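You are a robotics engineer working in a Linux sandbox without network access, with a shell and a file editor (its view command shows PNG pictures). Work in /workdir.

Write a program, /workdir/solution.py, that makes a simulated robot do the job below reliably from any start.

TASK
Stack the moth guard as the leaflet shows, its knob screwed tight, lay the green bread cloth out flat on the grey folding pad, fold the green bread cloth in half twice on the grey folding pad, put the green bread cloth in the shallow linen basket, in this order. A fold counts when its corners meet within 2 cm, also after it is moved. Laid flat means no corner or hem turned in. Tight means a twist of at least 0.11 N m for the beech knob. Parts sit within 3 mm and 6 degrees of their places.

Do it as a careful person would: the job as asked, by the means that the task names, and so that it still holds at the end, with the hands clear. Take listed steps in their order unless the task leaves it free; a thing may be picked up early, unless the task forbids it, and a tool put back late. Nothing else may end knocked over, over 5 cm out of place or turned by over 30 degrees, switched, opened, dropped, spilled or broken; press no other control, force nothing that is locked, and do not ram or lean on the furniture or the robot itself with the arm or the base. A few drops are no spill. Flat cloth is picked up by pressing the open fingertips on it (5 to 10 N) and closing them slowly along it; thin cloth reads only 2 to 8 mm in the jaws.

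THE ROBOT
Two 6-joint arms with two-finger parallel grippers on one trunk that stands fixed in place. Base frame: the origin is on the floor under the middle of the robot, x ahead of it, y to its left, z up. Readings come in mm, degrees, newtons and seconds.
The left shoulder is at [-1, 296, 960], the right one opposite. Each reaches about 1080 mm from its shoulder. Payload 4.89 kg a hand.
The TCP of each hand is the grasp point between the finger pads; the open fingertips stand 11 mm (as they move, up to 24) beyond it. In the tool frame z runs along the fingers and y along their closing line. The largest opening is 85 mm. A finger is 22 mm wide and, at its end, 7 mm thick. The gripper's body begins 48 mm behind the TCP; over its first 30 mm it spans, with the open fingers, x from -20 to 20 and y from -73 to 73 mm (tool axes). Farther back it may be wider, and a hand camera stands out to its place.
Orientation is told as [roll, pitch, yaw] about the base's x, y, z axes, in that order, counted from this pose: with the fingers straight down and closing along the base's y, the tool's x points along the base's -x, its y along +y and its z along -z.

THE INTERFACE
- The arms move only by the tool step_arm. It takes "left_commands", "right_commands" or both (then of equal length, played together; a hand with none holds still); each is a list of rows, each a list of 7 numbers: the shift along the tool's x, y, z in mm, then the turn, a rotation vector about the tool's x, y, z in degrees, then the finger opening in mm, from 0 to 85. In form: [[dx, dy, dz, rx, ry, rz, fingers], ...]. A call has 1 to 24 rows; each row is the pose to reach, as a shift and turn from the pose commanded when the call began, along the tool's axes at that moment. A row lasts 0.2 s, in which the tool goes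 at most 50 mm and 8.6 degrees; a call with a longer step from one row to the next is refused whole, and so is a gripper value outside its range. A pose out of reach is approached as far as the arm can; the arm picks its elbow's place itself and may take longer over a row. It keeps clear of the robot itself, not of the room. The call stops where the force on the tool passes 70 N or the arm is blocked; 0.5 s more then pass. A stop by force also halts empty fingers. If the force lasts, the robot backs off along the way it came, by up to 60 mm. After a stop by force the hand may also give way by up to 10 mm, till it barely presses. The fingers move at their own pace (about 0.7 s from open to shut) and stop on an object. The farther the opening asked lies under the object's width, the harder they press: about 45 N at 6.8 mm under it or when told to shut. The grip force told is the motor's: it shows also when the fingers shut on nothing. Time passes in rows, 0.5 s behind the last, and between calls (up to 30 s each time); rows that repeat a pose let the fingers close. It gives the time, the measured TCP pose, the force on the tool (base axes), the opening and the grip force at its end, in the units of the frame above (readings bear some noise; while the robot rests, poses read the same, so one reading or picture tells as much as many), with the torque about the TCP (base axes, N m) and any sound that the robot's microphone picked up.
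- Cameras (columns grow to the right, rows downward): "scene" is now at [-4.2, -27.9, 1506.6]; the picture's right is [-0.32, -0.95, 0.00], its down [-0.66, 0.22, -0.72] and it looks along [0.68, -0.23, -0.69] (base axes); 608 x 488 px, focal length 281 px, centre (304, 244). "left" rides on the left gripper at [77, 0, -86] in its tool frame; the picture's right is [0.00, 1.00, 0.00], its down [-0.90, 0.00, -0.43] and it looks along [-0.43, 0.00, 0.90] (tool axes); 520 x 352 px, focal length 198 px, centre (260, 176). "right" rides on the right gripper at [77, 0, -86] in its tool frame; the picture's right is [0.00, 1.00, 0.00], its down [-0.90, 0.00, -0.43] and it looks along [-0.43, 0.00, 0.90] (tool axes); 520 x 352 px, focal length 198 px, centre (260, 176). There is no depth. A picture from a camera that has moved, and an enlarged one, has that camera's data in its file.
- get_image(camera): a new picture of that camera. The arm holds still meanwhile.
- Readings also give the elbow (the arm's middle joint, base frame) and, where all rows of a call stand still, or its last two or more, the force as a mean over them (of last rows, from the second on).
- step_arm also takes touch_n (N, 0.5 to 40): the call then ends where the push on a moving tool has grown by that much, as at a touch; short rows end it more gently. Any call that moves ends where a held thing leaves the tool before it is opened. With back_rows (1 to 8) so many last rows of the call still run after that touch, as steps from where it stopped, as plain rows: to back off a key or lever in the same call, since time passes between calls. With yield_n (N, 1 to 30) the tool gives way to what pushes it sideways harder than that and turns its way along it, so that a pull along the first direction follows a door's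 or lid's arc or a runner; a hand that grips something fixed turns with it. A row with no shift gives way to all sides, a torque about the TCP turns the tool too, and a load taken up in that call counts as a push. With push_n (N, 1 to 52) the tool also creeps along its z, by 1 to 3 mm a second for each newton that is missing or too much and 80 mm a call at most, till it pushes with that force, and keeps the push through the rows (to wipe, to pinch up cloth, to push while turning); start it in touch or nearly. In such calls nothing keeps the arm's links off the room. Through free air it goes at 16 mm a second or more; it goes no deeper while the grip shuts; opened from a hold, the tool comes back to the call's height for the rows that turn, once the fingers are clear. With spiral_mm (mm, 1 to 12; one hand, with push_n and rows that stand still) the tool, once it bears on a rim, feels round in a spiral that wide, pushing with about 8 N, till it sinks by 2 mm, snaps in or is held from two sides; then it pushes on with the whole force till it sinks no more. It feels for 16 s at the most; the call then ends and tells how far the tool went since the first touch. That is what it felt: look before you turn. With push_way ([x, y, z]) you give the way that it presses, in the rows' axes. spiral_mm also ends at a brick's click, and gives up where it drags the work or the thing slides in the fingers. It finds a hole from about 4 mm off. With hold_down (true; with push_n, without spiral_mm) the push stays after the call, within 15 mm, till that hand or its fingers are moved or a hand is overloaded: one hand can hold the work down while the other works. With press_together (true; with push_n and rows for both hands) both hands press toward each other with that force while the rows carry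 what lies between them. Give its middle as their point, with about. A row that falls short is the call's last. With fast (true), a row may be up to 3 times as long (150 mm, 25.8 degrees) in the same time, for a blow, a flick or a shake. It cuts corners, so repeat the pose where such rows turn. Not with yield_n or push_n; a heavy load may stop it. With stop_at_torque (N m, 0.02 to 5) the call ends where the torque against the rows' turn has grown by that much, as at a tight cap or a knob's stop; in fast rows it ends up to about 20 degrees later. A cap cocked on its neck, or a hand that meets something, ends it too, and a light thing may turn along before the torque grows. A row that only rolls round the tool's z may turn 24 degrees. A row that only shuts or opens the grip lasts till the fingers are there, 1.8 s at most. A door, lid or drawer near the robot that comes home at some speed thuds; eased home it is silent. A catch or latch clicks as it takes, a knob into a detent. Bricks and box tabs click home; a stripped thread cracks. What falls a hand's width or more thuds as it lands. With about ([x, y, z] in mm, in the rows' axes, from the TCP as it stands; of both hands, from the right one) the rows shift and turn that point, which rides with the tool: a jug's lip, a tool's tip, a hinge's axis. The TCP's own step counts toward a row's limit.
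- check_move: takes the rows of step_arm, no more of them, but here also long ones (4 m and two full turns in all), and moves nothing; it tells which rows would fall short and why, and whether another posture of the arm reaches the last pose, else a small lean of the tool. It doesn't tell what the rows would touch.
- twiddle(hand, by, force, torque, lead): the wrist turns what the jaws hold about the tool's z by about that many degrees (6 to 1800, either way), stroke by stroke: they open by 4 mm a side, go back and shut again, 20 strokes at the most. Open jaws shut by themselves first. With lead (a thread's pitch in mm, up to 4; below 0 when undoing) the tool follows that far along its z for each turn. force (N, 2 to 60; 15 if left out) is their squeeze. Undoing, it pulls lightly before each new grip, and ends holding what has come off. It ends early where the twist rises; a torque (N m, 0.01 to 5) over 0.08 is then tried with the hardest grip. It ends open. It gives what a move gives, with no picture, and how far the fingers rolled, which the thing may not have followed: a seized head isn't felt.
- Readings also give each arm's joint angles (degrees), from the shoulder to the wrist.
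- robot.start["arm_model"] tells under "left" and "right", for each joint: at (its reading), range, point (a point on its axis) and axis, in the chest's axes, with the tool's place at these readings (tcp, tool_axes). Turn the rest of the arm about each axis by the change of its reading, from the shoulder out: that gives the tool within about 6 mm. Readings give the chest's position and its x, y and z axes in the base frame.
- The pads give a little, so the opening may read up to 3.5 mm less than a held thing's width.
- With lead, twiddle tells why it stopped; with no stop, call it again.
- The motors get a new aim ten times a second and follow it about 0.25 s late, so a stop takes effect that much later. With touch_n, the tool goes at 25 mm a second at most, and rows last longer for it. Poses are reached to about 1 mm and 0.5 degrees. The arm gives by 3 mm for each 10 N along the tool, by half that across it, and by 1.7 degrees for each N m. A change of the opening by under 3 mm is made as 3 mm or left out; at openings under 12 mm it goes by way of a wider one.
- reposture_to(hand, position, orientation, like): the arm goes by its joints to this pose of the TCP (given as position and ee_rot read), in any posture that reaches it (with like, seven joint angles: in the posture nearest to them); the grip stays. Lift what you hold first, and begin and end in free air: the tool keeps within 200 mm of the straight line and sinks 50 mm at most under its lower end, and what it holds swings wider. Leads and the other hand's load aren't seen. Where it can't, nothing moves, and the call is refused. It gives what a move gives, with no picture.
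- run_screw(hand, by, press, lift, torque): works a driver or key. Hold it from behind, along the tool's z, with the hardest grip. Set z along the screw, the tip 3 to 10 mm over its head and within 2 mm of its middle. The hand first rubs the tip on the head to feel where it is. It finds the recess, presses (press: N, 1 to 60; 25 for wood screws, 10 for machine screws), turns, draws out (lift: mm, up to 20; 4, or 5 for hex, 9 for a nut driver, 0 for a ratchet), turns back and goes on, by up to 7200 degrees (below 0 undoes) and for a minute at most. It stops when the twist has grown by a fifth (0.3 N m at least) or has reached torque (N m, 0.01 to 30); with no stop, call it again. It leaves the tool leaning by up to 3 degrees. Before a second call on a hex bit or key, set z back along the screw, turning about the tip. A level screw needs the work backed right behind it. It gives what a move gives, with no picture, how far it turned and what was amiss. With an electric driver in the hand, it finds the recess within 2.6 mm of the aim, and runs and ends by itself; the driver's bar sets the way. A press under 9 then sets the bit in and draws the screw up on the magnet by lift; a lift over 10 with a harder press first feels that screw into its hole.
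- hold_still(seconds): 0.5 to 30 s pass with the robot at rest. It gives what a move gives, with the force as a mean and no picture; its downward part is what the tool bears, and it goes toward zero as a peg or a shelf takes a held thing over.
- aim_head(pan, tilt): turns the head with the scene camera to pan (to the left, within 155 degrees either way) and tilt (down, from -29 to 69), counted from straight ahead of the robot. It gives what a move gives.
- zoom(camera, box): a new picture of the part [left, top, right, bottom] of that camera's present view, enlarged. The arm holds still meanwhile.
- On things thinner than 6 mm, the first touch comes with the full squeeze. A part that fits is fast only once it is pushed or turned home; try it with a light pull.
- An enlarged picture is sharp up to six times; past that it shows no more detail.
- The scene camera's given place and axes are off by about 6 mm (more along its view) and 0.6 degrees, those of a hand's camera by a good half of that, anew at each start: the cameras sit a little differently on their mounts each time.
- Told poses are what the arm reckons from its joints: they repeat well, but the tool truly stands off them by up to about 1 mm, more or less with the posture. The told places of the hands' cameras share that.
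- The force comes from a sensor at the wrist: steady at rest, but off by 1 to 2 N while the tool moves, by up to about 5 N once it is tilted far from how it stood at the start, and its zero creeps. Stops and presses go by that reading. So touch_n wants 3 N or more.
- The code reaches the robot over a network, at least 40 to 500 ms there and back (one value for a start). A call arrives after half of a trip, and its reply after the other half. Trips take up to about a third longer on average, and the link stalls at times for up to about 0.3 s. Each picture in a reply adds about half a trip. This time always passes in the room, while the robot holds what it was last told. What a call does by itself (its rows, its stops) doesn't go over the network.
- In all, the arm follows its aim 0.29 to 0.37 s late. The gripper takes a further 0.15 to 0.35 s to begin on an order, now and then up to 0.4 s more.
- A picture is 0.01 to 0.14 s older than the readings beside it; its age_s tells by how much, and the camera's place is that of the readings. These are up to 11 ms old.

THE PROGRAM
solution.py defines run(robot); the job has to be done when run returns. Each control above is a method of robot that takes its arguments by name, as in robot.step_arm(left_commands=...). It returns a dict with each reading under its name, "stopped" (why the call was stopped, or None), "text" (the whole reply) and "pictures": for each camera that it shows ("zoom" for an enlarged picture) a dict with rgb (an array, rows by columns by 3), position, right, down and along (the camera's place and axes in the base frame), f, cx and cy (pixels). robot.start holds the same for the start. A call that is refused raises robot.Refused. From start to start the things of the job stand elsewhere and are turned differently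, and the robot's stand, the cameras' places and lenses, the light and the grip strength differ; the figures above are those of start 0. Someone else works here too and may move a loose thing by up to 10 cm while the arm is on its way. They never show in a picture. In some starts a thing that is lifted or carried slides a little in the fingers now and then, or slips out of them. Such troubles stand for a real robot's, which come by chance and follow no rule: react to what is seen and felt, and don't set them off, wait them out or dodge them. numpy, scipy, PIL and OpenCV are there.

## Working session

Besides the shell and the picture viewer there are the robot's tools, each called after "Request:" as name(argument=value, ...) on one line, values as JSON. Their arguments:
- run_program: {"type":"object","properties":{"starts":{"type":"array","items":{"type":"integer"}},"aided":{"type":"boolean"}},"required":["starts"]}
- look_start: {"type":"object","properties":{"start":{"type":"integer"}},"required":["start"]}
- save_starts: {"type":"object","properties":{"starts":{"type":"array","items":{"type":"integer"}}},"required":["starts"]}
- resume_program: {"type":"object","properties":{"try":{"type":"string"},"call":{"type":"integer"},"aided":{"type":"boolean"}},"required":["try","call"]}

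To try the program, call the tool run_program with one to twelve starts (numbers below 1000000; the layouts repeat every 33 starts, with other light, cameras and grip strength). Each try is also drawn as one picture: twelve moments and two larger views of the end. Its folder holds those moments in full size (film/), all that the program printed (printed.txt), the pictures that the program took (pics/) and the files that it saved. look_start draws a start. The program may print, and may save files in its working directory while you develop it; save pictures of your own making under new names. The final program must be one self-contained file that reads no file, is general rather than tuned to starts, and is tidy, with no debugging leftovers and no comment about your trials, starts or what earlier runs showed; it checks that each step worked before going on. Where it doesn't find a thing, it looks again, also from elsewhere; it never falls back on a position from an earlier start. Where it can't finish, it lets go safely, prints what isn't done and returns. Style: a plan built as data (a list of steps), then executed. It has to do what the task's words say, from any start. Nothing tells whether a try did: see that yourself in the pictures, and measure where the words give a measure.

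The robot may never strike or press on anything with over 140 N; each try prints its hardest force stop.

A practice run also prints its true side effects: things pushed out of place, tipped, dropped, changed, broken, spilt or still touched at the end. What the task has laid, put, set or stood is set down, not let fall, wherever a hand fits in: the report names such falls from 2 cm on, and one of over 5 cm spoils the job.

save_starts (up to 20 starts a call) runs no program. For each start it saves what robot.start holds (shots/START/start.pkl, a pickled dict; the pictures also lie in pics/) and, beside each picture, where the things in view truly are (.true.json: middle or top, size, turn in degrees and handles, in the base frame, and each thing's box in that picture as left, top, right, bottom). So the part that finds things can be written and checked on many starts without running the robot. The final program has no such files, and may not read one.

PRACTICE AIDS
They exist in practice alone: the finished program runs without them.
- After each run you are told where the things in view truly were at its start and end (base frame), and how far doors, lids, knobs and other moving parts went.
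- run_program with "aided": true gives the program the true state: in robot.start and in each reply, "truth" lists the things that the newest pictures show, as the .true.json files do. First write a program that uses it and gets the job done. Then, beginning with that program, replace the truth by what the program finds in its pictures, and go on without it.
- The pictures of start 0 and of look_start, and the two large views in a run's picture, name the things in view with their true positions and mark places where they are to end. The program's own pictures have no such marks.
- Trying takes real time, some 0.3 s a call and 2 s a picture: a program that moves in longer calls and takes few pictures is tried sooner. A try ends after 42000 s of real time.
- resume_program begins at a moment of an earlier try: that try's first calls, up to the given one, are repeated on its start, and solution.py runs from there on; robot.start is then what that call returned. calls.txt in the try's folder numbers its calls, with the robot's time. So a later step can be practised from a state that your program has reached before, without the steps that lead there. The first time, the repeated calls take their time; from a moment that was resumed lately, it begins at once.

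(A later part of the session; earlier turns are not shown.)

Request:
run_program(starts=[133,35], aided=true)

```text
start 133: the program ran to its end; ended at 352 s after 186 calls; force stops 0; side effects: mg board is still touched; mg foot is still touched; mg knob is still touched; picture: runs/014_start133/film.png
truly, at the start (base frame, mm): moth guard foot middle [755.0, -52.0, 826.0], turned -96.0 degrees; cedar ring middle [656.0, 106.0, 759.0], turned -96.0 degrees; lavender capsule middle [810.0, 90.0, 763.0], turned -96.0 degrees; cedar ring middle [648.0, 25.0, 759.0], turned -96.0 degrees; lavender capsule middle [830.0, 20.0, 763.0], turned -113.0 degrees; cedar ring middle [731.0, 70.0, 759.0], turned -100.0 degrees; lavender capsule middle [899.0, -4.0, 763.0], turned -137.0 degrees; cedar ring middle [602.0, -71.0, 758.0], turned -119.0 degrees; beech knob middle [830.0, -76.0, 765.0], turned -18.0 degrees; green bread cloth middle [743.0, -308.0, 766.0], its own corners [[853.0, -276.0, 748.0], [780.0, -382.0, 745.0], [641.0, -352.0, 754.0], [775.0, -201.0, 751.0]], 26% lying open; basket top [799.0, -687.0, 749.0], turned -90.0 degrees; moth guard board middle [762.0, 14.0, 748.0], turned -96.0 degrees
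truly, at the end (base frame, mm): moth guard foot middle [755.0, -53.0, 826.0], turned -96.0 degrees; cedar ring middle [755.0, -53.0, 882.0], turned -117.0 degrees; lavender capsule middle [755.0, -53.0, 793.0], turned -91.0 degrees; cedar ring middle [755.0, -53.0, 846.0], turned -91.0 degrees; lavender capsule middle [755.0, -53.0, 828.0], turned -133.0 degrees; cedar ring middle [755.0, -53.0, 775.0], turned -135.0 degrees; lavender capsule middle [755.0, -53.0, 864.0], turned -170.0 degrees; cedar ring middle [755.0, -53.0, 810.0], turned -128.0 degrees; beech knob middle [755.0, -53.0, 910.0], turned 64.0 degrees; green bread cloth middle [743.0, -308.0, 766.0], its own corners [[853.0, -276.0, 748.0], [780.0, -382.0, 745.0], [641.0, -352.0, 754.0], [775.0, -201.0, 751.0]], 26% lying open; moth guard board middle [762.0, 14.0, 748.0], turned -96.0 degrees; clothes peg board middle [859.0, 39.0, 428.0], turned -92.0 degrees; moth guard leaflet middle [1102.0, -219.0, 876.0], turned -93.0 degrees

start 35: the program ran to its end; ended at 46 s after 24 calls; force stops 0; side effects: mg ring3 is still touched; picture: runs/014_start35/film.png
truly, at the start (base frame, mm): moth guard foot middle [757.0, -121.0, 828.0], turned -97.0 degrees; cedar ring middle [661.0, 95.0, 756.0], turned -42.0 degrees; lavender capsule middle [757.0, -31.0, 763.0], turned 110.0 degrees; cedar ring middle [687.0, -37.0, 759.0], turned 77.0 degrees; lavender capsule middle [888.0, 20.0, 763.0], turned -97.0 degrees; cedar ring middle [740.0, 38.0, 759.0], turned -97.0 degrees; lavender capsule middle [879.0, -60.0, 763.0], turned -97.0 degrees; cedar ring middle [640.0, -157.0, 759.0], turned 170.0 degrees; beech knob middle [865.0, -139.0, 765.0], turned -97.0 degrees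; green bread cloth middle [723.0, -377.0, 768.0], its own corners [[824.0, -370.0, 745.0], [741.0, -442.0, 744.0], [617.0, -384.0, 744.0], [751.0, -319.0, 774.0]], 22% lying open; basket top [654.0, -794.0, 748.0], turned -97.0 degrees; shallow linen basket middle [654.0, -794.0, 765.0], turned -97.0 degrees
truly, at the end (base frame, mm): moth guard foot middle [757.0, -122.0, 828.0], turned -97.0 degrees; cedar ring middle [661.0, 95.0, 756.0], turned -42.0 degrees; lavender capsule middle [757.0, -31.0, 763.0], turned 110.0 degrees; cedar ring middle [709.0, -86.0, 925.0], turned 73.0 degrees; lavender capsule middle [888.0, 20.0, 763.0], turned -97.0 degrees; cedar ring middle [740.0, 38.0, 759.0], turned -97.0 degrees; lavender capsule middle [879.0, -60.0, 763.0], turned -97.0 degrees; cedar ring middle [640.0, -157.0, 759.0], turned 170.0 degrees; beech knob middle [865.0, -139.0, 765.0], turned -97.0 degrees; green bread cloth middle [723.0, -377.0, 768.0], its own corners [[824.0, -370.0, 745.0], [741.0, -442.0, 744.0], [617.0, -384.0, 744.0], [751.0, -319.0, 774.0]], 22% lying open; grey folding pad top [770.0, -399.0, 743.0], turned -97.0 degrees; basket top [654.0, -794.0, 748.0], turned -97.0 degrees; moth guard board middle [766.0, -51.0, 748.0], turned -97.0 degrees
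```

```bash
cd /workdir && tail -n 60 runs/014_*/log.txt | cut -c1-200
```

```text
==> runs/014_start133/log.txt <==
[  25|9|24s] grey folding pad 0.48 [-5.8,4.5,-0.3] 0.00 -14.00
[  25|9|24s] basket 0.59 [-7.7,11.9,40.7] 0.00 4.00
[  31|13|28s] scan [[0,0]] [-1.5,-0.1] r0.76 r0.71 r0.70 r0.66 s0.78 s0.78 s0.77 k0.65 k0.62 k0.55 k0.50 k0.44 k0.43 k0.42 k0.40 k0.37 k0.37
[  35|15|33s] look ring [0.5,0.1] tilt 0 None
[  55|19|41s] grasp 8.84 -2.02
[  64|23|45s] rod [0.5,-0.5] tip -1.43 tilt 0 0.30
[  84|28|58s] top 29.33
[  88|30|60s] scan [[0,0]] [-1.1,-0.1] r0.76 r0.71 r0.70 s0.78 s0.78 s0.77 k0.64 k0.54 k0.51 k0.43 k0.42 k0.41 k0.40 k0.40 k0.39 k0.39 k0.38
[  91|32|64s] look sule [-0.2,-0.4] tilt 0 None
[ 112|36|72s] grasp 8.83 -1.33
[ 120|40|77s] rod [0.3,-0.7] tip -1.43 tilt 0 0.32
[ 140|45|88s] top 51.12
[ 143|47|91s] scan [[0,0]] [-0.9,-0.2] r0.77 r0.71 r0.70 s0.77 s0.77 k0.64 k0.58 k0.49 k0.43 k0.43 k0.42 k0.41 k0.39 k0.38 k0.38 k0.37 k0.37 k0.36
[ 146|49|94s] look ring [-0.7,0] tilt 20 26.21
[ 157|53|104s] grasp 9.00 -0.10
[ 171|58|116s] look ring [-0.6,-0.4] tilt 0 None
[ 178|62|124s] grasp 0.28 -1.20
[ 184|66|128s] rod [0.3,-1] tip -1.43 tilt 0 0.35
[ 202|71|139s] top 65.19
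[ 205|73|142s] scan [[0,0]] [-1.1,-1.7] r0.71 r0.70 s0.77 s0.77 k0.59 k0.54 k0.50 k0.43 k0.43 k0.42 k0.41 k0.39 k0.39 k0.39 k0.39 k0.38 k0.38
[ 212|76|151s] look sule [-0.9,-0.5] tilt 0 None
[ 230|80|159s] grasp 9.13 -0.93
[ 237|83|163s] SHORT left hand out of reach, approa row 2 (row 2: joint 3 at its end (1 is at the shoulder); short by 18.0 mm and 0.0 degrees)
[ 237|84|163s] rod [-0.7,-1.1] tip -1.43 tilt 0 0.42
[ 265|89|173s] top 87.32
[ 268|91|176s] scan [[0,0]] [0.3,-1.9] r0.71 r0.69 s0.77 k0.66 k0.59 k0.40 k0.38
[ 271|93|180s] look ring [-0.7,-0.4] tilt 0 None
[ 291|97|187s] grasp 8.68 -1.20
[ 298|101|191s] rod [-0.3,-0.7] tip -1.43 tilt 0 0.47
[ 316|106|201s] top 100.89
[ 319|108|203s] scan [[0,0]] [0.4,1.6] r0.71 s0.77 k0.66 k0.60 k0.39 k0.38 k0.38
[ 322|110|207s] look sule [-0.8,-0.5] tilt 0 176.65
[ 337|115|219s] grasp 9.00 -2.03
[ 359|120|233s] look sule [-0.9,-0.2] tilt 0 None
[ 375|124|241s] grasp 9.03 -0.93
[ 382|127|245s] SHORT left hand out of reach, approa row 2 (row 2: joint 3 at its end (1 is at the shoulder); short by 19.0 mm and 0.0 degrees)
[ 383|128|245s] rod [-0.6,-0.8] tip -1.43 tilt 0 0.40
[ 398|133|254s] top 122.52
[ 401|135|257s] scan [[0,0]] [0.4,-0] r0.71 k0.68 k0.61 k0.40 k0.38 k0.37 k0.36
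[ 404|137|260s] look ring [-0.4,-1] tilt 0 None
[ 424|141|268s] grasp 9.08 -0.80
[ 431|145|272s] rod [-0.6,-1] tip -1.43 tilt 0 0.43
[ 452|150|281s] top 136.09
[ 454|152|283s] scan [[0,0]] [0.3,3] k0.67 k0.63 k0.39 k0.38 k0.37 k0.36
[ 459|154|288s] look knob None tilt 0 None
[ 467|156|293s] look knob [-0.6,-1.2] tilt 0 None
[ 498|160|302s] grasp 9.00 -0.10
[ 541|168|322s] grasp 9.67 -0.50
[ 568|175|333s] rod [-0.5,0.6] tip -1.43 tilt 0 0.35
[ 622|182|348s] rod [-0.5,-0] tip -1.43 tilt 0 0.52
[ 643|185|351s] knob on -1.00 [0,0,84]

==> runs/014_start35/log.txt <==
[  24|9|23s] grey folding pad 0.50 [-5.8,3.9,0.1] 1.00 -14.00
[  24|9|23s] basket 0.51 [0.4,15.7,41.1] 0.00 -4.00
[  32|13|28s] scan [[0,0]] [7.1,9.6] r0.80 r0.79 r0.74 r0.74 s0.80 s0.79 s0.70 k0.59 k0.55 k0.47 k0.46 k0.41 k0.37
[  36|15|33s] look ring [-6.3,4.1] tilt 0 None
[  58|19|41s] grasp 9.04 -3.47
[  66|23|45s] rod [-6.9,5.8] tip -0.53 tilt 0 0.20
[  67|24|45s] MISS the cedar ring has turned in the jaws
```

```bash
cd /workdir && wc -l src/*.py exp/*.py tools/* && cat src/a_base.py
```

```text
  300 src/a_base.py
  140 src/b_room.py
  191 src/c_see.py
   89 src/d_outline.py
   55 src/dev.py
  287 src/e_guard.py
   36 exp/e1.py
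   34 exp/e2.py
   81 exp/e3.py
   80 exp/e4.py
  104 exp/g1.py
   15 exp/g2.py
   35 exp/g3.py
    8 tools/calls.py
   31 tools/lib.py
    3 tools/mk.sh
   13 tools/mont.py
   23 tools/showout.py
 1525 total
import copy
import math
import random
from collections import namedtuple

import cv2
import numpy as np
from scipy import ndimage
from scipy.spatial.transform import Rotation

UP = np.array([0.0, 0.0, 1.0])
FINGERS_DOWN = np.diag([-1.0, 1.0, -1.0])
HANDS = ("left", "right")
BASKET_HEIGHT = 46.0


class Miss(Exception):
    """An attempt at a step did not work out."""


# ---------------------------------------------------------------- geometry

def unit(v):
    v = np.asarray(v, float)
    return v / max(np.linalg.norm(v), 1e-9)


def norm(v):
    return float(np.linalg.norm(v))


def at_height(p, z):
    return np.array([p[0], p[1], z], float)


def heading(deg):
    return np.array([math.cos(math.radians(deg)), math.sin(math.radians(deg)), 0.0])


def bearing(v):
    return math.degrees(math.atan2(v[1], v[0]))


def wrap(deg, period=360.0):
    return (deg + period / 2) % period - period / 2


def turn(axis, deg):
    return Rotation.from_rotvec(unit(axis) * deg, degrees=True).as_matrix()


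def turn_vector(matrix):
    return Rotation.from_matrix(matrix).as_rotvec(degrees=True)


def tool_axes(yaw, lean=0.0, toward=None):
    """Fingers down and turned by yaw, then leaned so that they point toward a bearing."""
    axes = turn(UP, yaw) @ FINGERS_DOWN
    if lean:
        axes = turn(np.cross(heading(yaw if toward is None else toward), UP), lean) @ axes
    return axes


def finger_length(opening):
    """How far the fingertips stand beyond the TCP."""
    return 24 - 13 * (opening / 85) ** 1.9


class Picture:
    """A camera picture with its pinhole model."""

    def __init__(self, data):
        self.rgb = np.ascontiguousarray(data["rgb"])
        self.position = np.array(data["position"], float)
        self.axes = np.array([unit(data[k]) for k in ("right", "down", "along")])
        self.f = float(data["f"])
        self.centre = np.array([data["cx"], data["cy"]], float) - 0.5
        self.size = np.array(self.rgb.shape[1::-1])
        self.free = np.ones(self.rgb.shape[:2], bool)

    def pixel(self, points):
        local = (np.asarray(points, float) - self.position) @ self.axes.T
        return self.centre + self.f * local[..., :2] / np.maximum(local[..., 2:], 1e-3)

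    def ray(self, pixels):
        flat = (np.asarray(pixels, float) - self.centre) / self.f
        rays = np.concatenate([flat, np.ones_like(flat[..., :1])], -1) @ self.axes
        return rays / np.linalg.norm(rays, axis=-1, keepdims=True)

    def on_plane(self, pixels, z):
        rays = self.ray(pixels)
        return self.position + rays * (z - self.position[2]) / rays[..., 2:]

    def hide_hand(self, p, axes, opening):
        """Marks the pixels that the camera's own gripper covers."""
        half, tip = opening / 2, finger_length(opening)
        blocks = [(12, [(half - 1, tip + 1), (half + 8, tip + 1), (half - 1, tip - 40), (half + 9, tip - 40)]),
                  (19, [(half + 2, tip - 24), (half + 16, tip - 24), (half - 6, tip - 44), (8, -56), (73, -56)]),
                  (20, [(0, -46), (40, -46), (0, -70), (73, -70)])]
        covered = np.zeros(self.free.shape, np.uint8)
        for depth, outline in blocks:
            for side in (1, -1):
                corners = np.array([(x, side * y, z) for y, z in outline for x in (depth, -depth)])
                cv2.fillConvexPoly(covered, cv2.convexHull(self.pixel(p + corners @ axes.T).astype(np.int32)), 1)
        self.free = covered == 0


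# ---------------------------------------------------------------- the arms

class Reach:
    """Inverse kinematics of one arm in the posture that it starts in."""

    def __init__(self, model, chest):
        point, axis = np.array(model["point"], float), np.array(model["axis"], float)
        self.base = point[0] + chest
        self.range = np.array(model["range"], float)
        across = unit(axis[1])
        flat = lambda v: v - across * (v @ across)
        self.upper, self.fore = norm(flat(point[3] - point[1])), norm(flat(point[4] - point[3]))
        self.offset = (point[5] - point[0]) @ across
        self.side = np.sign(self.offset)
        tcp, along = np.array(model["tcp"], float), np.array(model["tool_axes"], float)[2]
        self.hand = (tcp - point[5]) @ along
        self.wrist = abs((tcp - point[5]) @ unit(axis[5]))

    def solve(self, p, axes):
        """The spare reach in mm and the joint angles, with the places of the wrist."""
        centre = p - self.hand * axes[:, 2]
        d = centre - self.base
        radius = max(norm(d[:2]), abs(self.offset) + 1)
        azimuth = bearing(d) - math.degrees(math.asin(self.offset / radius))
        out, across = heading(azimuth), heading(azimuth + 90)
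        w = unit(np.cross(axes[:, 2], across))
        joint = centre - self.wrist * w
        x, z = (joint - self.base) @ out, joint[2] - self.base[2]
        span = math.hypot(x, z)
        cosine = (span ** 2 - self.upper ** 2 - self.fore ** 2) / (2 * self.upper * self.fore)
        elbow = math.acos(np.clip(cosine, -1, 1))
        inner = math.atan2(self.fore * math.sin(elbow), self.upper + self.fore * math.cos(elbow))
        shoulder = 90 - math.degrees(math.atan2(z, x) + inner)
        pitch = shoulder + math.degrees(elbow) + math.degrees(math.atan2(w[2], w @ out))
        roll = 90 - self.side * math.degrees(math.asin(np.clip(axes[:, 2] @ across, -1, 1)))
        spin = self.side * math.degrees(math.atan2(w @ axes[:, 1], -w @ axes[:, 0]))
        angles = np.array([self.side * azimuth, shoulder, 0, math.degrees(elbow), pitch, roll, spin])
        return self.upper + self.fore - span, angles, centre, joint - self.offset * across

    def margin(self, p, axes):
        """How comfortably a pose is reached; below zero it is not."""
        spare, angles, _, _ = self.solve(np.asarray(p, float), axes)
        room = np.minimum(angles - self.range[:, 0], self.range[:, 1] - angles)[[0, 1, 4, 5, 6]]
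        return min(spare - 6, 3 * (room.min() - 4), 3 * (66 - abs(angles[5] - 90)))

    def between(self, start, end):
        """Poses on the straight line from one pose to another that turn the wrist within its range."""
        ends = []
        for p, axes in (start, end):
            a = self.solve(p, axes)[1]
            ends.append(np.radians([self.side * a[0], a[4] - a[1] - a[3], self.side * (90 - a[5]), self.side * a[6]]))
        count = math.ceil(np.abs(ends[1] - ends[0]).max() / math.radians(35))
        poses = []
        for t in np.arange(1, count) / max(count, 1):
            azimuth, pitch, roll, spin = ends[0] + t * (ends[1] - ends[0])
            out = heading(math.degrees(azimuth))
            across = np.cross(UP, out)
            w = math.cos(pitch) * out + math.sin(pitch) * UP
            z = math.sin(roll) * across + math.cos(roll) * np.cross(across, w)
            x = -math.cos(spin) * w - math.sin(spin) * np.cross(z, w)
            p, axes = start[0] + t * (end[0] - start[0]), np.column_stack([x, np.cross(z, x), z])
            poses.append((p + 1.3 * min(0, self.solve(p, axes)[0] - 20) * out, axes))
        return poses + [end]

    def balls(self, p, axes, opening):
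        """Balls (centre and radius) that cover the hand, its camera and the wrist."""
        tip, half = finger_length(opening), opening / 2
        hand = [(0, 0, -72, 30), (0, 0, -108, 40), (0, 0, -150, 41), (0, 0, -195, 43), (0, 0, -250, 52),
                (50, 0, -100, 13), (82, 0, -97, 22)]
        for s in (1, -1):
            hand += [(6, s * (half + 3), tip - 6, 6), (-6, s * (half + 3), tip - 6, 6), (0, s * half, tip - 20, 11),
                     (0, s * (half + 8), tip - 40, 14), (0, s * (0.7 * half + 22), -42, 20),
                     (0, s * (0.4 * half + 36), -62, 21)]
        hand = np.array(hand, float)
        _, angles, centre, joint = self.solve(p, axes)
        across = self.offset * heading(self.side * angles[0] + 90)
        wrist = [(*(joint + t * across), 52) for t in (0, 0.5, 1)] + [(*(joint + across + centre) / 2, 44)]
        return np.vstack([np.column_stack([p + hand[:, :3] @ axes.T, hand[:, 3]]), wrist])


class Body:
    """The robot's controls in terms of poses in the base frame."""

    def __init__(self, robot):
        self.robot = robot
        self.state = dict(robot.start)
        chest = np.array(self.state["chest position"], float)
        self.reach = {h: Reach(self.state["arm_model"][h], chest) for h in HANDS}
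        self.aim = {h: self.pose(h) for h in HANDS}
        self.opening = {h: min(85.0, self.width(h)) for h in HANDS}
        self.first = {h: (Picture(robot.start["pictures"][h]), self.pose(h), self.width(h)) for h in HANDS}
        self.camera_offset = {h: np.zeros(3) for h in HANDS}

    def pose(self, hand):
        angles = self.state[hand + "_ee_rot"]
        axes = Rotation.from_euler("xyz", angles, degrees=True).as_matrix() @ FINGERS_DOWN
        return np.array(self.state[hand + "_position"], float), axes

    def width(self, hand):
        return float(self.state[hand + "_grip_width"])

    def force(self, hand):
        return np.array(self.state[hand + "_wrist_force"], float)

    def call(self, name, **arguments):
        reply = getattr(self.robot, name)(**{key: value for key, value in arguments.items() if value is not None})
        self.state.update(reply)
        return reply

    def play(self, poses, **options):
        """One call: poses maps a hand to its rows (position, axes, opening)."""
        for hand, rows in poses.items():
            p0, axes0 = self.aim[hand]
            options[hand + "_commands"] = [
                [round(float(v), 3) for v in (*(axes0.T @ (p - p0)), *turn_vector(axes0.T @ axes), opening)]
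                for p, axes, opening in rows]
        reply = self.call("step_arm", **options)
        bent = reply["stopped"] or any(k in options for k in ("push_n", "yield_n"))
        for hand, rows in poses.items():
            p, axes, self.opening[hand] = rows[-1]
            here, facing = self.pose(hand)
            astray = norm(here - p) > 3 or norm(turn_vector(facing.T @ axes)) > 2
            self.aim[hand] = (here, facing) if bent or astray else (np.array(p, float), axes)
        if reply["stopped"] and "asked" not in reply["stopped"]:
            raise Miss(reply["stopped"])
        return reply

    def travel(self, ways, pace=42.0, **options):
        """Moves hands together through waypoints (position, axes, opening); None keeps a value."""
        last = {h: (*self.aim[h], self.opening[h]) for h in ways}
        rows = {h: [] for h in ways}
        for leg in range(max(map(len, ways.values()))):
            goal = {h: tuple(old if new is None else new for old, new in zip(last[h], way[min(leg, len(way) - 1)]))
                    for h, way in ways.items()}
            swing = {h: turn_vector(last[h][1].T @ goal[h][1]) for h in ways}
            count = 1
            for h in ways:
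                shift = norm(goal[h][0] - last[h][0])
                spin = 22 if shift < 1e-3 and norm(swing[h][:2]) < 1e-3 else 8
                count = max(count, math.ceil(max(shift / pace, norm(swing[h]) / spin) - 1e-6))
            for h in ways:
                for t in np.arange(1, count + 1) / count:
                    rows[h].append((last[h][0] + t * (goal[h][0] - last[h][0]),
                                    last[h][1] @ Rotation.from_rotvec(t * swing[h], degrees=True).as_matrix(),
                                    goal[h][2]))
            last = goal
        total = len(next(iter(rows.values())))
        chunk = math.ceil(total / math.ceil(total / 24))
        for first in range(0, total, chunk):
            reply = self.play({h: r[first:first + chunk] for h, r in rows.items()}, **options)
            if reply["stopped"]:
                break
            if any(norm(self.pose(h)[0] - r[first:first + chunk][-1][0]) > 20 for h, r in rows.items()):
                raise Miss("a hand did not reach its place")
        return reply

    def route(self, hand, stops):
        """Waypoints through the stops (position, axes, opening) that keep the wrist within its range."""
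        way, last = [], self.aim[hand]
        for p, axes, opening in stops:
            goal = (last[0] if p is None else p, last[1] if axes is None else axes)
            way += [(*pose, opening) for pose in self.reach[hand].between(last, goal)]
            last = goal
        return way

    def go(self, hand, p=None, axes=None, opening=None, **options):
        return self.travel({hand: self.route(hand, [(p, axes, opening)])}, **options)

    def camera(self, hand, pose):
        """Where a hand's camera is, and its axes, with the tool at a pose."""
        picture, (p, axes), _ = self.first[hand]
        change = pose[1] @ axes.T
        return pose[0] + change @ (picture.position - p) + pose[1] @ self.camera_offset[hand], picture.axes @ change.T

    def look(self, camera, point=None, radius=None):
        """A new picture, enlarged round a point if one is given."""
        if camera not in HANDS:
            return Picture(self.call("get_image", camera=camera)["pictures"][camera])
        p, axes = self.pose(camera)
        if point is None:
            picture = Picture(self.call("get_image", camera=camera)["pictures"][camera])
        else:
            whole = copy.copy(self.first[camera][0])
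            whole.position, whole.axes = self.camera(camera, (p, axes))
            sight = unit(point - whole.position)
            marks = whole.pixel([point + s * radius * unit(np.cross(sight, a)) for a in whole.axes[:2] for s in (1, -1)])
            size = whole.size * np.clip((np.ptp(marks, axis=0) / whole.size).max(), 1 / 6, 0.98)
            corner = np.clip((marks.min(0) + marks.max(0) - size) / 2, 0, whole.size - size)
            box = [round(float(v)) for v in (*corner, *(corner + size))]
            picture = Picture(self.call("zoom", camera=camera, box=box)["pictures"]["zoom"])
        picture.position += axes @ self.camera_offset[camera]
        picture.hide_hand(p, axes, self.width(camera))
        return picture
```

```bash
cd /workdir && cat src/c_see.py
```

```text
# ---------------------------------------------------------------- seeing

PAD_EDGE_BIAS = np.array([-0.3, 0.0, -1.4])


def log_colours(rgb, blur=0.7):
    """Brightness, green over red and green over blue, all as logarithms."""
    logs = np.log(cv2.GaussianBlur(rgb.astype(np.float32), (0, 0), blur) + 6)
    return logs.mean(-1), logs[..., 1] - logs[..., 0], logs[..., 1] - logs[..., 2]


def disc(radius):
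    return cv2.getStructuringElement(cv2.MORPH_ELLIPSE, (2 * int(radius) + 1,) * 2)


def opened(mask, radius):
    return cv2.morphologyEx(mask.astype(np.uint8), cv2.MORPH_OPEN, disc(radius)) > 0


def closed(mask, radius):
    return cv2.morphologyEx(mask.astype(np.uint8), cv2.MORPH_CLOSE, disc(radius)) > 0


def largest(mask):
    labels, count = ndimage.label(mask)
    return labels == 1 + np.argmax(np.bincount(labels.ravel())[1:]) if count else mask


def sample(image, pixels):
    return ndimage.map_coordinates(image, [pixels[..., 1], pixels[..., 0]], order=1, mode="nearest")


def left_of(v):
    return np.stack([-v[..., 1], v[..., 0]], -1)


def blurred(image, sigma):
    return cv2.GaussianBlur(np.asarray(image, np.float32), (0, 0), sigma)


def slopes(image, sigma):
    """The steps of an image along its columns and rows, scaled so that an edge gives its height."""
    down, across = np.gradient(blurred(image, sigma))
    return 2.5 * sigma * across, 2.5 * sigma * down


def tint(rgb, name):
    """How strongly each pixel has a colour."""
    light, over_red, over_blue = log_colours(rgb)
    return {"red": -over_red + 0.6 * np.minimum(over_blue, 0), "purple": -over_blue - 0.4 * np.maximum(over_red, 0),
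            "yellow": over_blue - over_red / 2, "brown": over_blue / 2 - over_red, "dark": -light,
            "green": np.minimum(over_red + 0.45 * over_blue, 2 * over_blue + 0.45 * over_red + 0.1),
            "slate": -np.log(blurred(rgb.max(-1), 0.7) + 6)}[name]


class Plan:
    """A picture redrawn on a level plane; columns run along x, rows along y."""

    def __init__(self, picture, centre, half, cell=1.0):
        self.origin, self.z, self.cell = np.array(centre[:2], float) - half, centre[2], cell
        steps = np.arange(0, 2 * half + cell / 2, cell)
        self.xy = np.stack(np.meshgrid(steps, steps), -1) + self.origin
        pixels = picture.pixel(np.dstack([self.xy, np.full(self.xy.shape[:2], self.z)])).astype(np.float32)
        coarse = 0.4 * cell * picture.f / norm(picture.position - centre)
        rgb = cv2.GaussianBlur(picture.rgb, (0, 0), coarse) if coarse > 0.6 else picture.rgb
        self.rgb = cv2.remap(rgb, pixels[..., 0], pixels[..., 1], cv2.INTER_CUBIC, borderMode=cv2.BORDER_REPLICATE)
        self.seen = cv2.remap(picture.free.astype(np.uint8), pixels[..., 0], pixels[..., 1], cv2.INTER_NEAREST) > 0

    def point(self, row, column):
        return np.array([*(self.origin + self.cell * np.array([column, row])), self.z])


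def table_height(pictures, centre, heights):
    """The height of the level plane on which the pictures agree best."""
    scores = []
    for z in heights:
        plans = [Plan(picture, at_height(centre, z), 480, 5.0) for picture in pictures]
        edges = []
        for plan in plans:
            steps = np.dstack([s for channel in log_colours(plan.rgb) for s in slopes(channel, 1.5)])
            inside = ndimage.binary_erosion(plan.seen, iterations=4)[..., None]
            edges.append(inside * steps / (np.linalg.norm(steps, axis=-1, keepdims=True) + 0.15))
        scores.append(sum((a * b).sum() for k, a in enumerate(edges) for b in edges[:k]))
    return float(heights[np.argmax(scores)])


class Square:
    """A square on the table that has more of a colour than what is round it."""

    def __init__(self, picture, near, within, sides, colour):
        plan = Plan(picture, near, within + 0.72 * sides[1], 3.0)
        image, size = tint(plan.rgb, colour), len(plan.rgb)
        inside = ndimage.binary_erosion(plan.seen, iterations=3).astype(np.float32)
        allowed = np.linalg.norm(plan.xy - near[:2], axis=-1) < within
        self.score = -1.0
        for yaw in np.arange(-45, 45, 1.0):
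            spin = cv2.getRotationMatrix2D(((size - 1) / 2,) * 2, yaw, 1)
            dx, dy = slopes(cv2.warpAffine(image, spin, (size, size), borderMode=cv2.BORDER_REPLICATE), 1.0)
            weight = cv2.warpAffine(inside, spin, (size, size)) / (np.hypot(dx, dy) + 0.15)
            for half in range(int(sides[0] / 6), int(sides[1] / 6) + 1):
                ends, flanks = cv2.blur(dx * weight, (1, 2 * half + 1)), cv2.blur(dy * weight, (2 * half + 1, 1))
                score = (np.roll(ends, half, 1) - np.roll(ends, -half, 1)
                         + np.roll(flanks, half, 0) - np.roll(flanks, -half, 0)) * allowed / 4
                row, column = np.unravel_index(np.argmax(score), score.shape)
                if score[row, column] > self.score:
                    self.score, self.yaw, self.half = float(score[row, column]), yaw, 3.0 * half
                    self.centre = plan.point(*(cv2.invertAffineTransform(spin) @ [column, row, 1])[::-1])
        self.x, self.y = heading(self.yaw), heading(self.yaw + 90)

    def at(self, x, y, z=0.0):
        return self.centre + x * self.x + y * self.y + z * UP

    def local(self, points):
        return (np.asarray(points)[..., :2] - self.centre[:2]) @ np.array([self.x[:2], self.y[:2]]).T


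def round_things(picture, near, within, cell, radii, colour):
    """Circles on a level plane as (score, centre, radius), the plainest first; any edge counts without a colour."""
    plan = Plan(picture, near, within + radii[1] + 4 * cell, cell)
    inside = ndimage.binary_erosion(plan.seen, iterations=2)
    if colour:
        dx, dy = slopes(tint(plan.rgb, colour), 1.3)
        field, order = -(dx + 1j * dy) / (np.hypot(dx, dy) + 0.1), 1
    else:
        steps = [dx + 1j * dy for dx, dy in (slopes(channel, 1.1) for channel in log_colours(plan.rgb))]
        field, order = sum(s * s for s in steps) / (sum(np.abs(s) ** 2 for s in steps) + 0.07 ** 2), 2
    field = field * inside
    sizes, scores = np.arange(radii[0], radii[1] + 0.01, 0.7 * cell), []
    for radius in sizes / cell:
        span = np.arange(-int(radius) - 2, int(radius) + 3)
        offset = span + 1j * span[:, None]
        rim = np.maximum(0, 1 - np.abs(np.abs(offset) - radius))
        kernel = rim / rim.sum() * np.exp(1j * order * np.angle(offset))
        scores.append(sum(cv2.filter2D(part(field).astype(np.float32), -1, part(kernel).astype(np.float32))
                          for part in (np.real, np.imag)))
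    best, which = np.max(scores, 0), np.argmax(scores, 0)
    peaks = (best == ndimage.maximum_filter(best, int(2.4 * radii[0] / cell) | 1)) & (best > 0.2)
    found = []
    for row, column in np.argwhere(peaks & (np.linalg.norm(plan.xy - near[:2], axis=-1) < within)):
        fine = [(a - c) / (2 * (a - 2 * b + c) - 1e-9)
                for a, b, c in (best[row - 1:row + 2, column], best[row, column - 1:column + 2])]
        found.append((float(best[row, column]), plan.point(row + fine[0], column + fine[1]), sizes[which[row, column]]))
    return sorted(found, key=lambda circle: -circle[0])


def camera_offset(views):
    """How far a hand's camera sits off its told place, in tool axes, from the edges of the dark finger pads."""
    edges = []
    for picture, (p, axes), width in views:
        light, tip = log_colours(picture.rgb)[0], finger_length(width)
        marks = []
        for side in (1, -1):
            y = side * width / 2
            marks += [((x, y, tip), (0, -side, 0)) for x in np.linspace(-10, 10, 12)]
            marks += [((-11, y, tip - back), (0, -side, 0)) for back in np.linspace(2, 22, 12)]
            marks += [((11, y + side * out, tip), (0, 0, 1.3)) for out in np.linspace(0.5, 5, 10)]
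        points, outward = np.array(marks).transpose(1, 0, 2)
        edges.append((picture, light, axes, p + points @ axes.T, outward @ axes.T))
    best = np.zeros(3)
    for span, count in ((14.0, 29), (1.5, 16)):
        steps = np.linspace(-span, span, count)
        offsets = best + np.stack(np.meshgrid(steps, steps, steps), -1).reshape(-1, 3)
        score = 0
        for picture, light, axes, points, outward in edges:
            moved = points - (offsets @ axes.T)[:, None]
            outside, inside = (np.exp(sample(light, picture.pixel(moved + s * outward))) for s in (0.5, -0.5))
            score = score + np.tanh((outside - inside) / 70).mean(1)
        best = offsets[np.argmax(score)]
    return best + PAD_EDGE_BIAS


def upright_rod(pictures, near, heights, radius):
    """Where a thin upright rod stands, from its two edges in pictures from different sides; and how plain it is."""
    steps = np.arange(-14, 14, 0.2)
    places = np.stack(np.meshgrid(steps, steps), -1) + near[:2]
    across, scores = np.arange(-26, 26, 0.1), []
    for picture in pictures:
        sight = near[:2] - picture.position[:2]
        side = np.r_[left_of(unit(sight)), 0]
        pixels = picture.pixel(at_height(near, 0) + across[:, None] * side + np.linspace(*heights, 40)[:, None, None] * UP)
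        step = np.linalg.norm([slopes(sample(c, pixels), 2.5)[0] for c in log_colours(picture.rgb)], axis=0)
        edge = (step / (step + 0.2)).mean(0)
        reach = places - picture.position[:2]
        scale = norm(sight) / (reach @ unit(sight))
        edges = [np.interp((reach @ side[:2] + s * radius) * scale, across, edge) for s in (1, -1)]
        beyond = [np.interp((reach @ side[:2] + s * (radius + 1.3)) * scale, across, edge) for s in (1, -1)]
        scores.append(0.6 * np.min(edges, 0) + 0.4 * np.mean(edges, 0) - 0.6 * np.max(beyond, 0))
    best = np.unravel_index(np.argmax(np.sum(scores, 0)), places.shape[:2])
    return at_height(places[best], near[2]), min(score[best] for score in scores)
```

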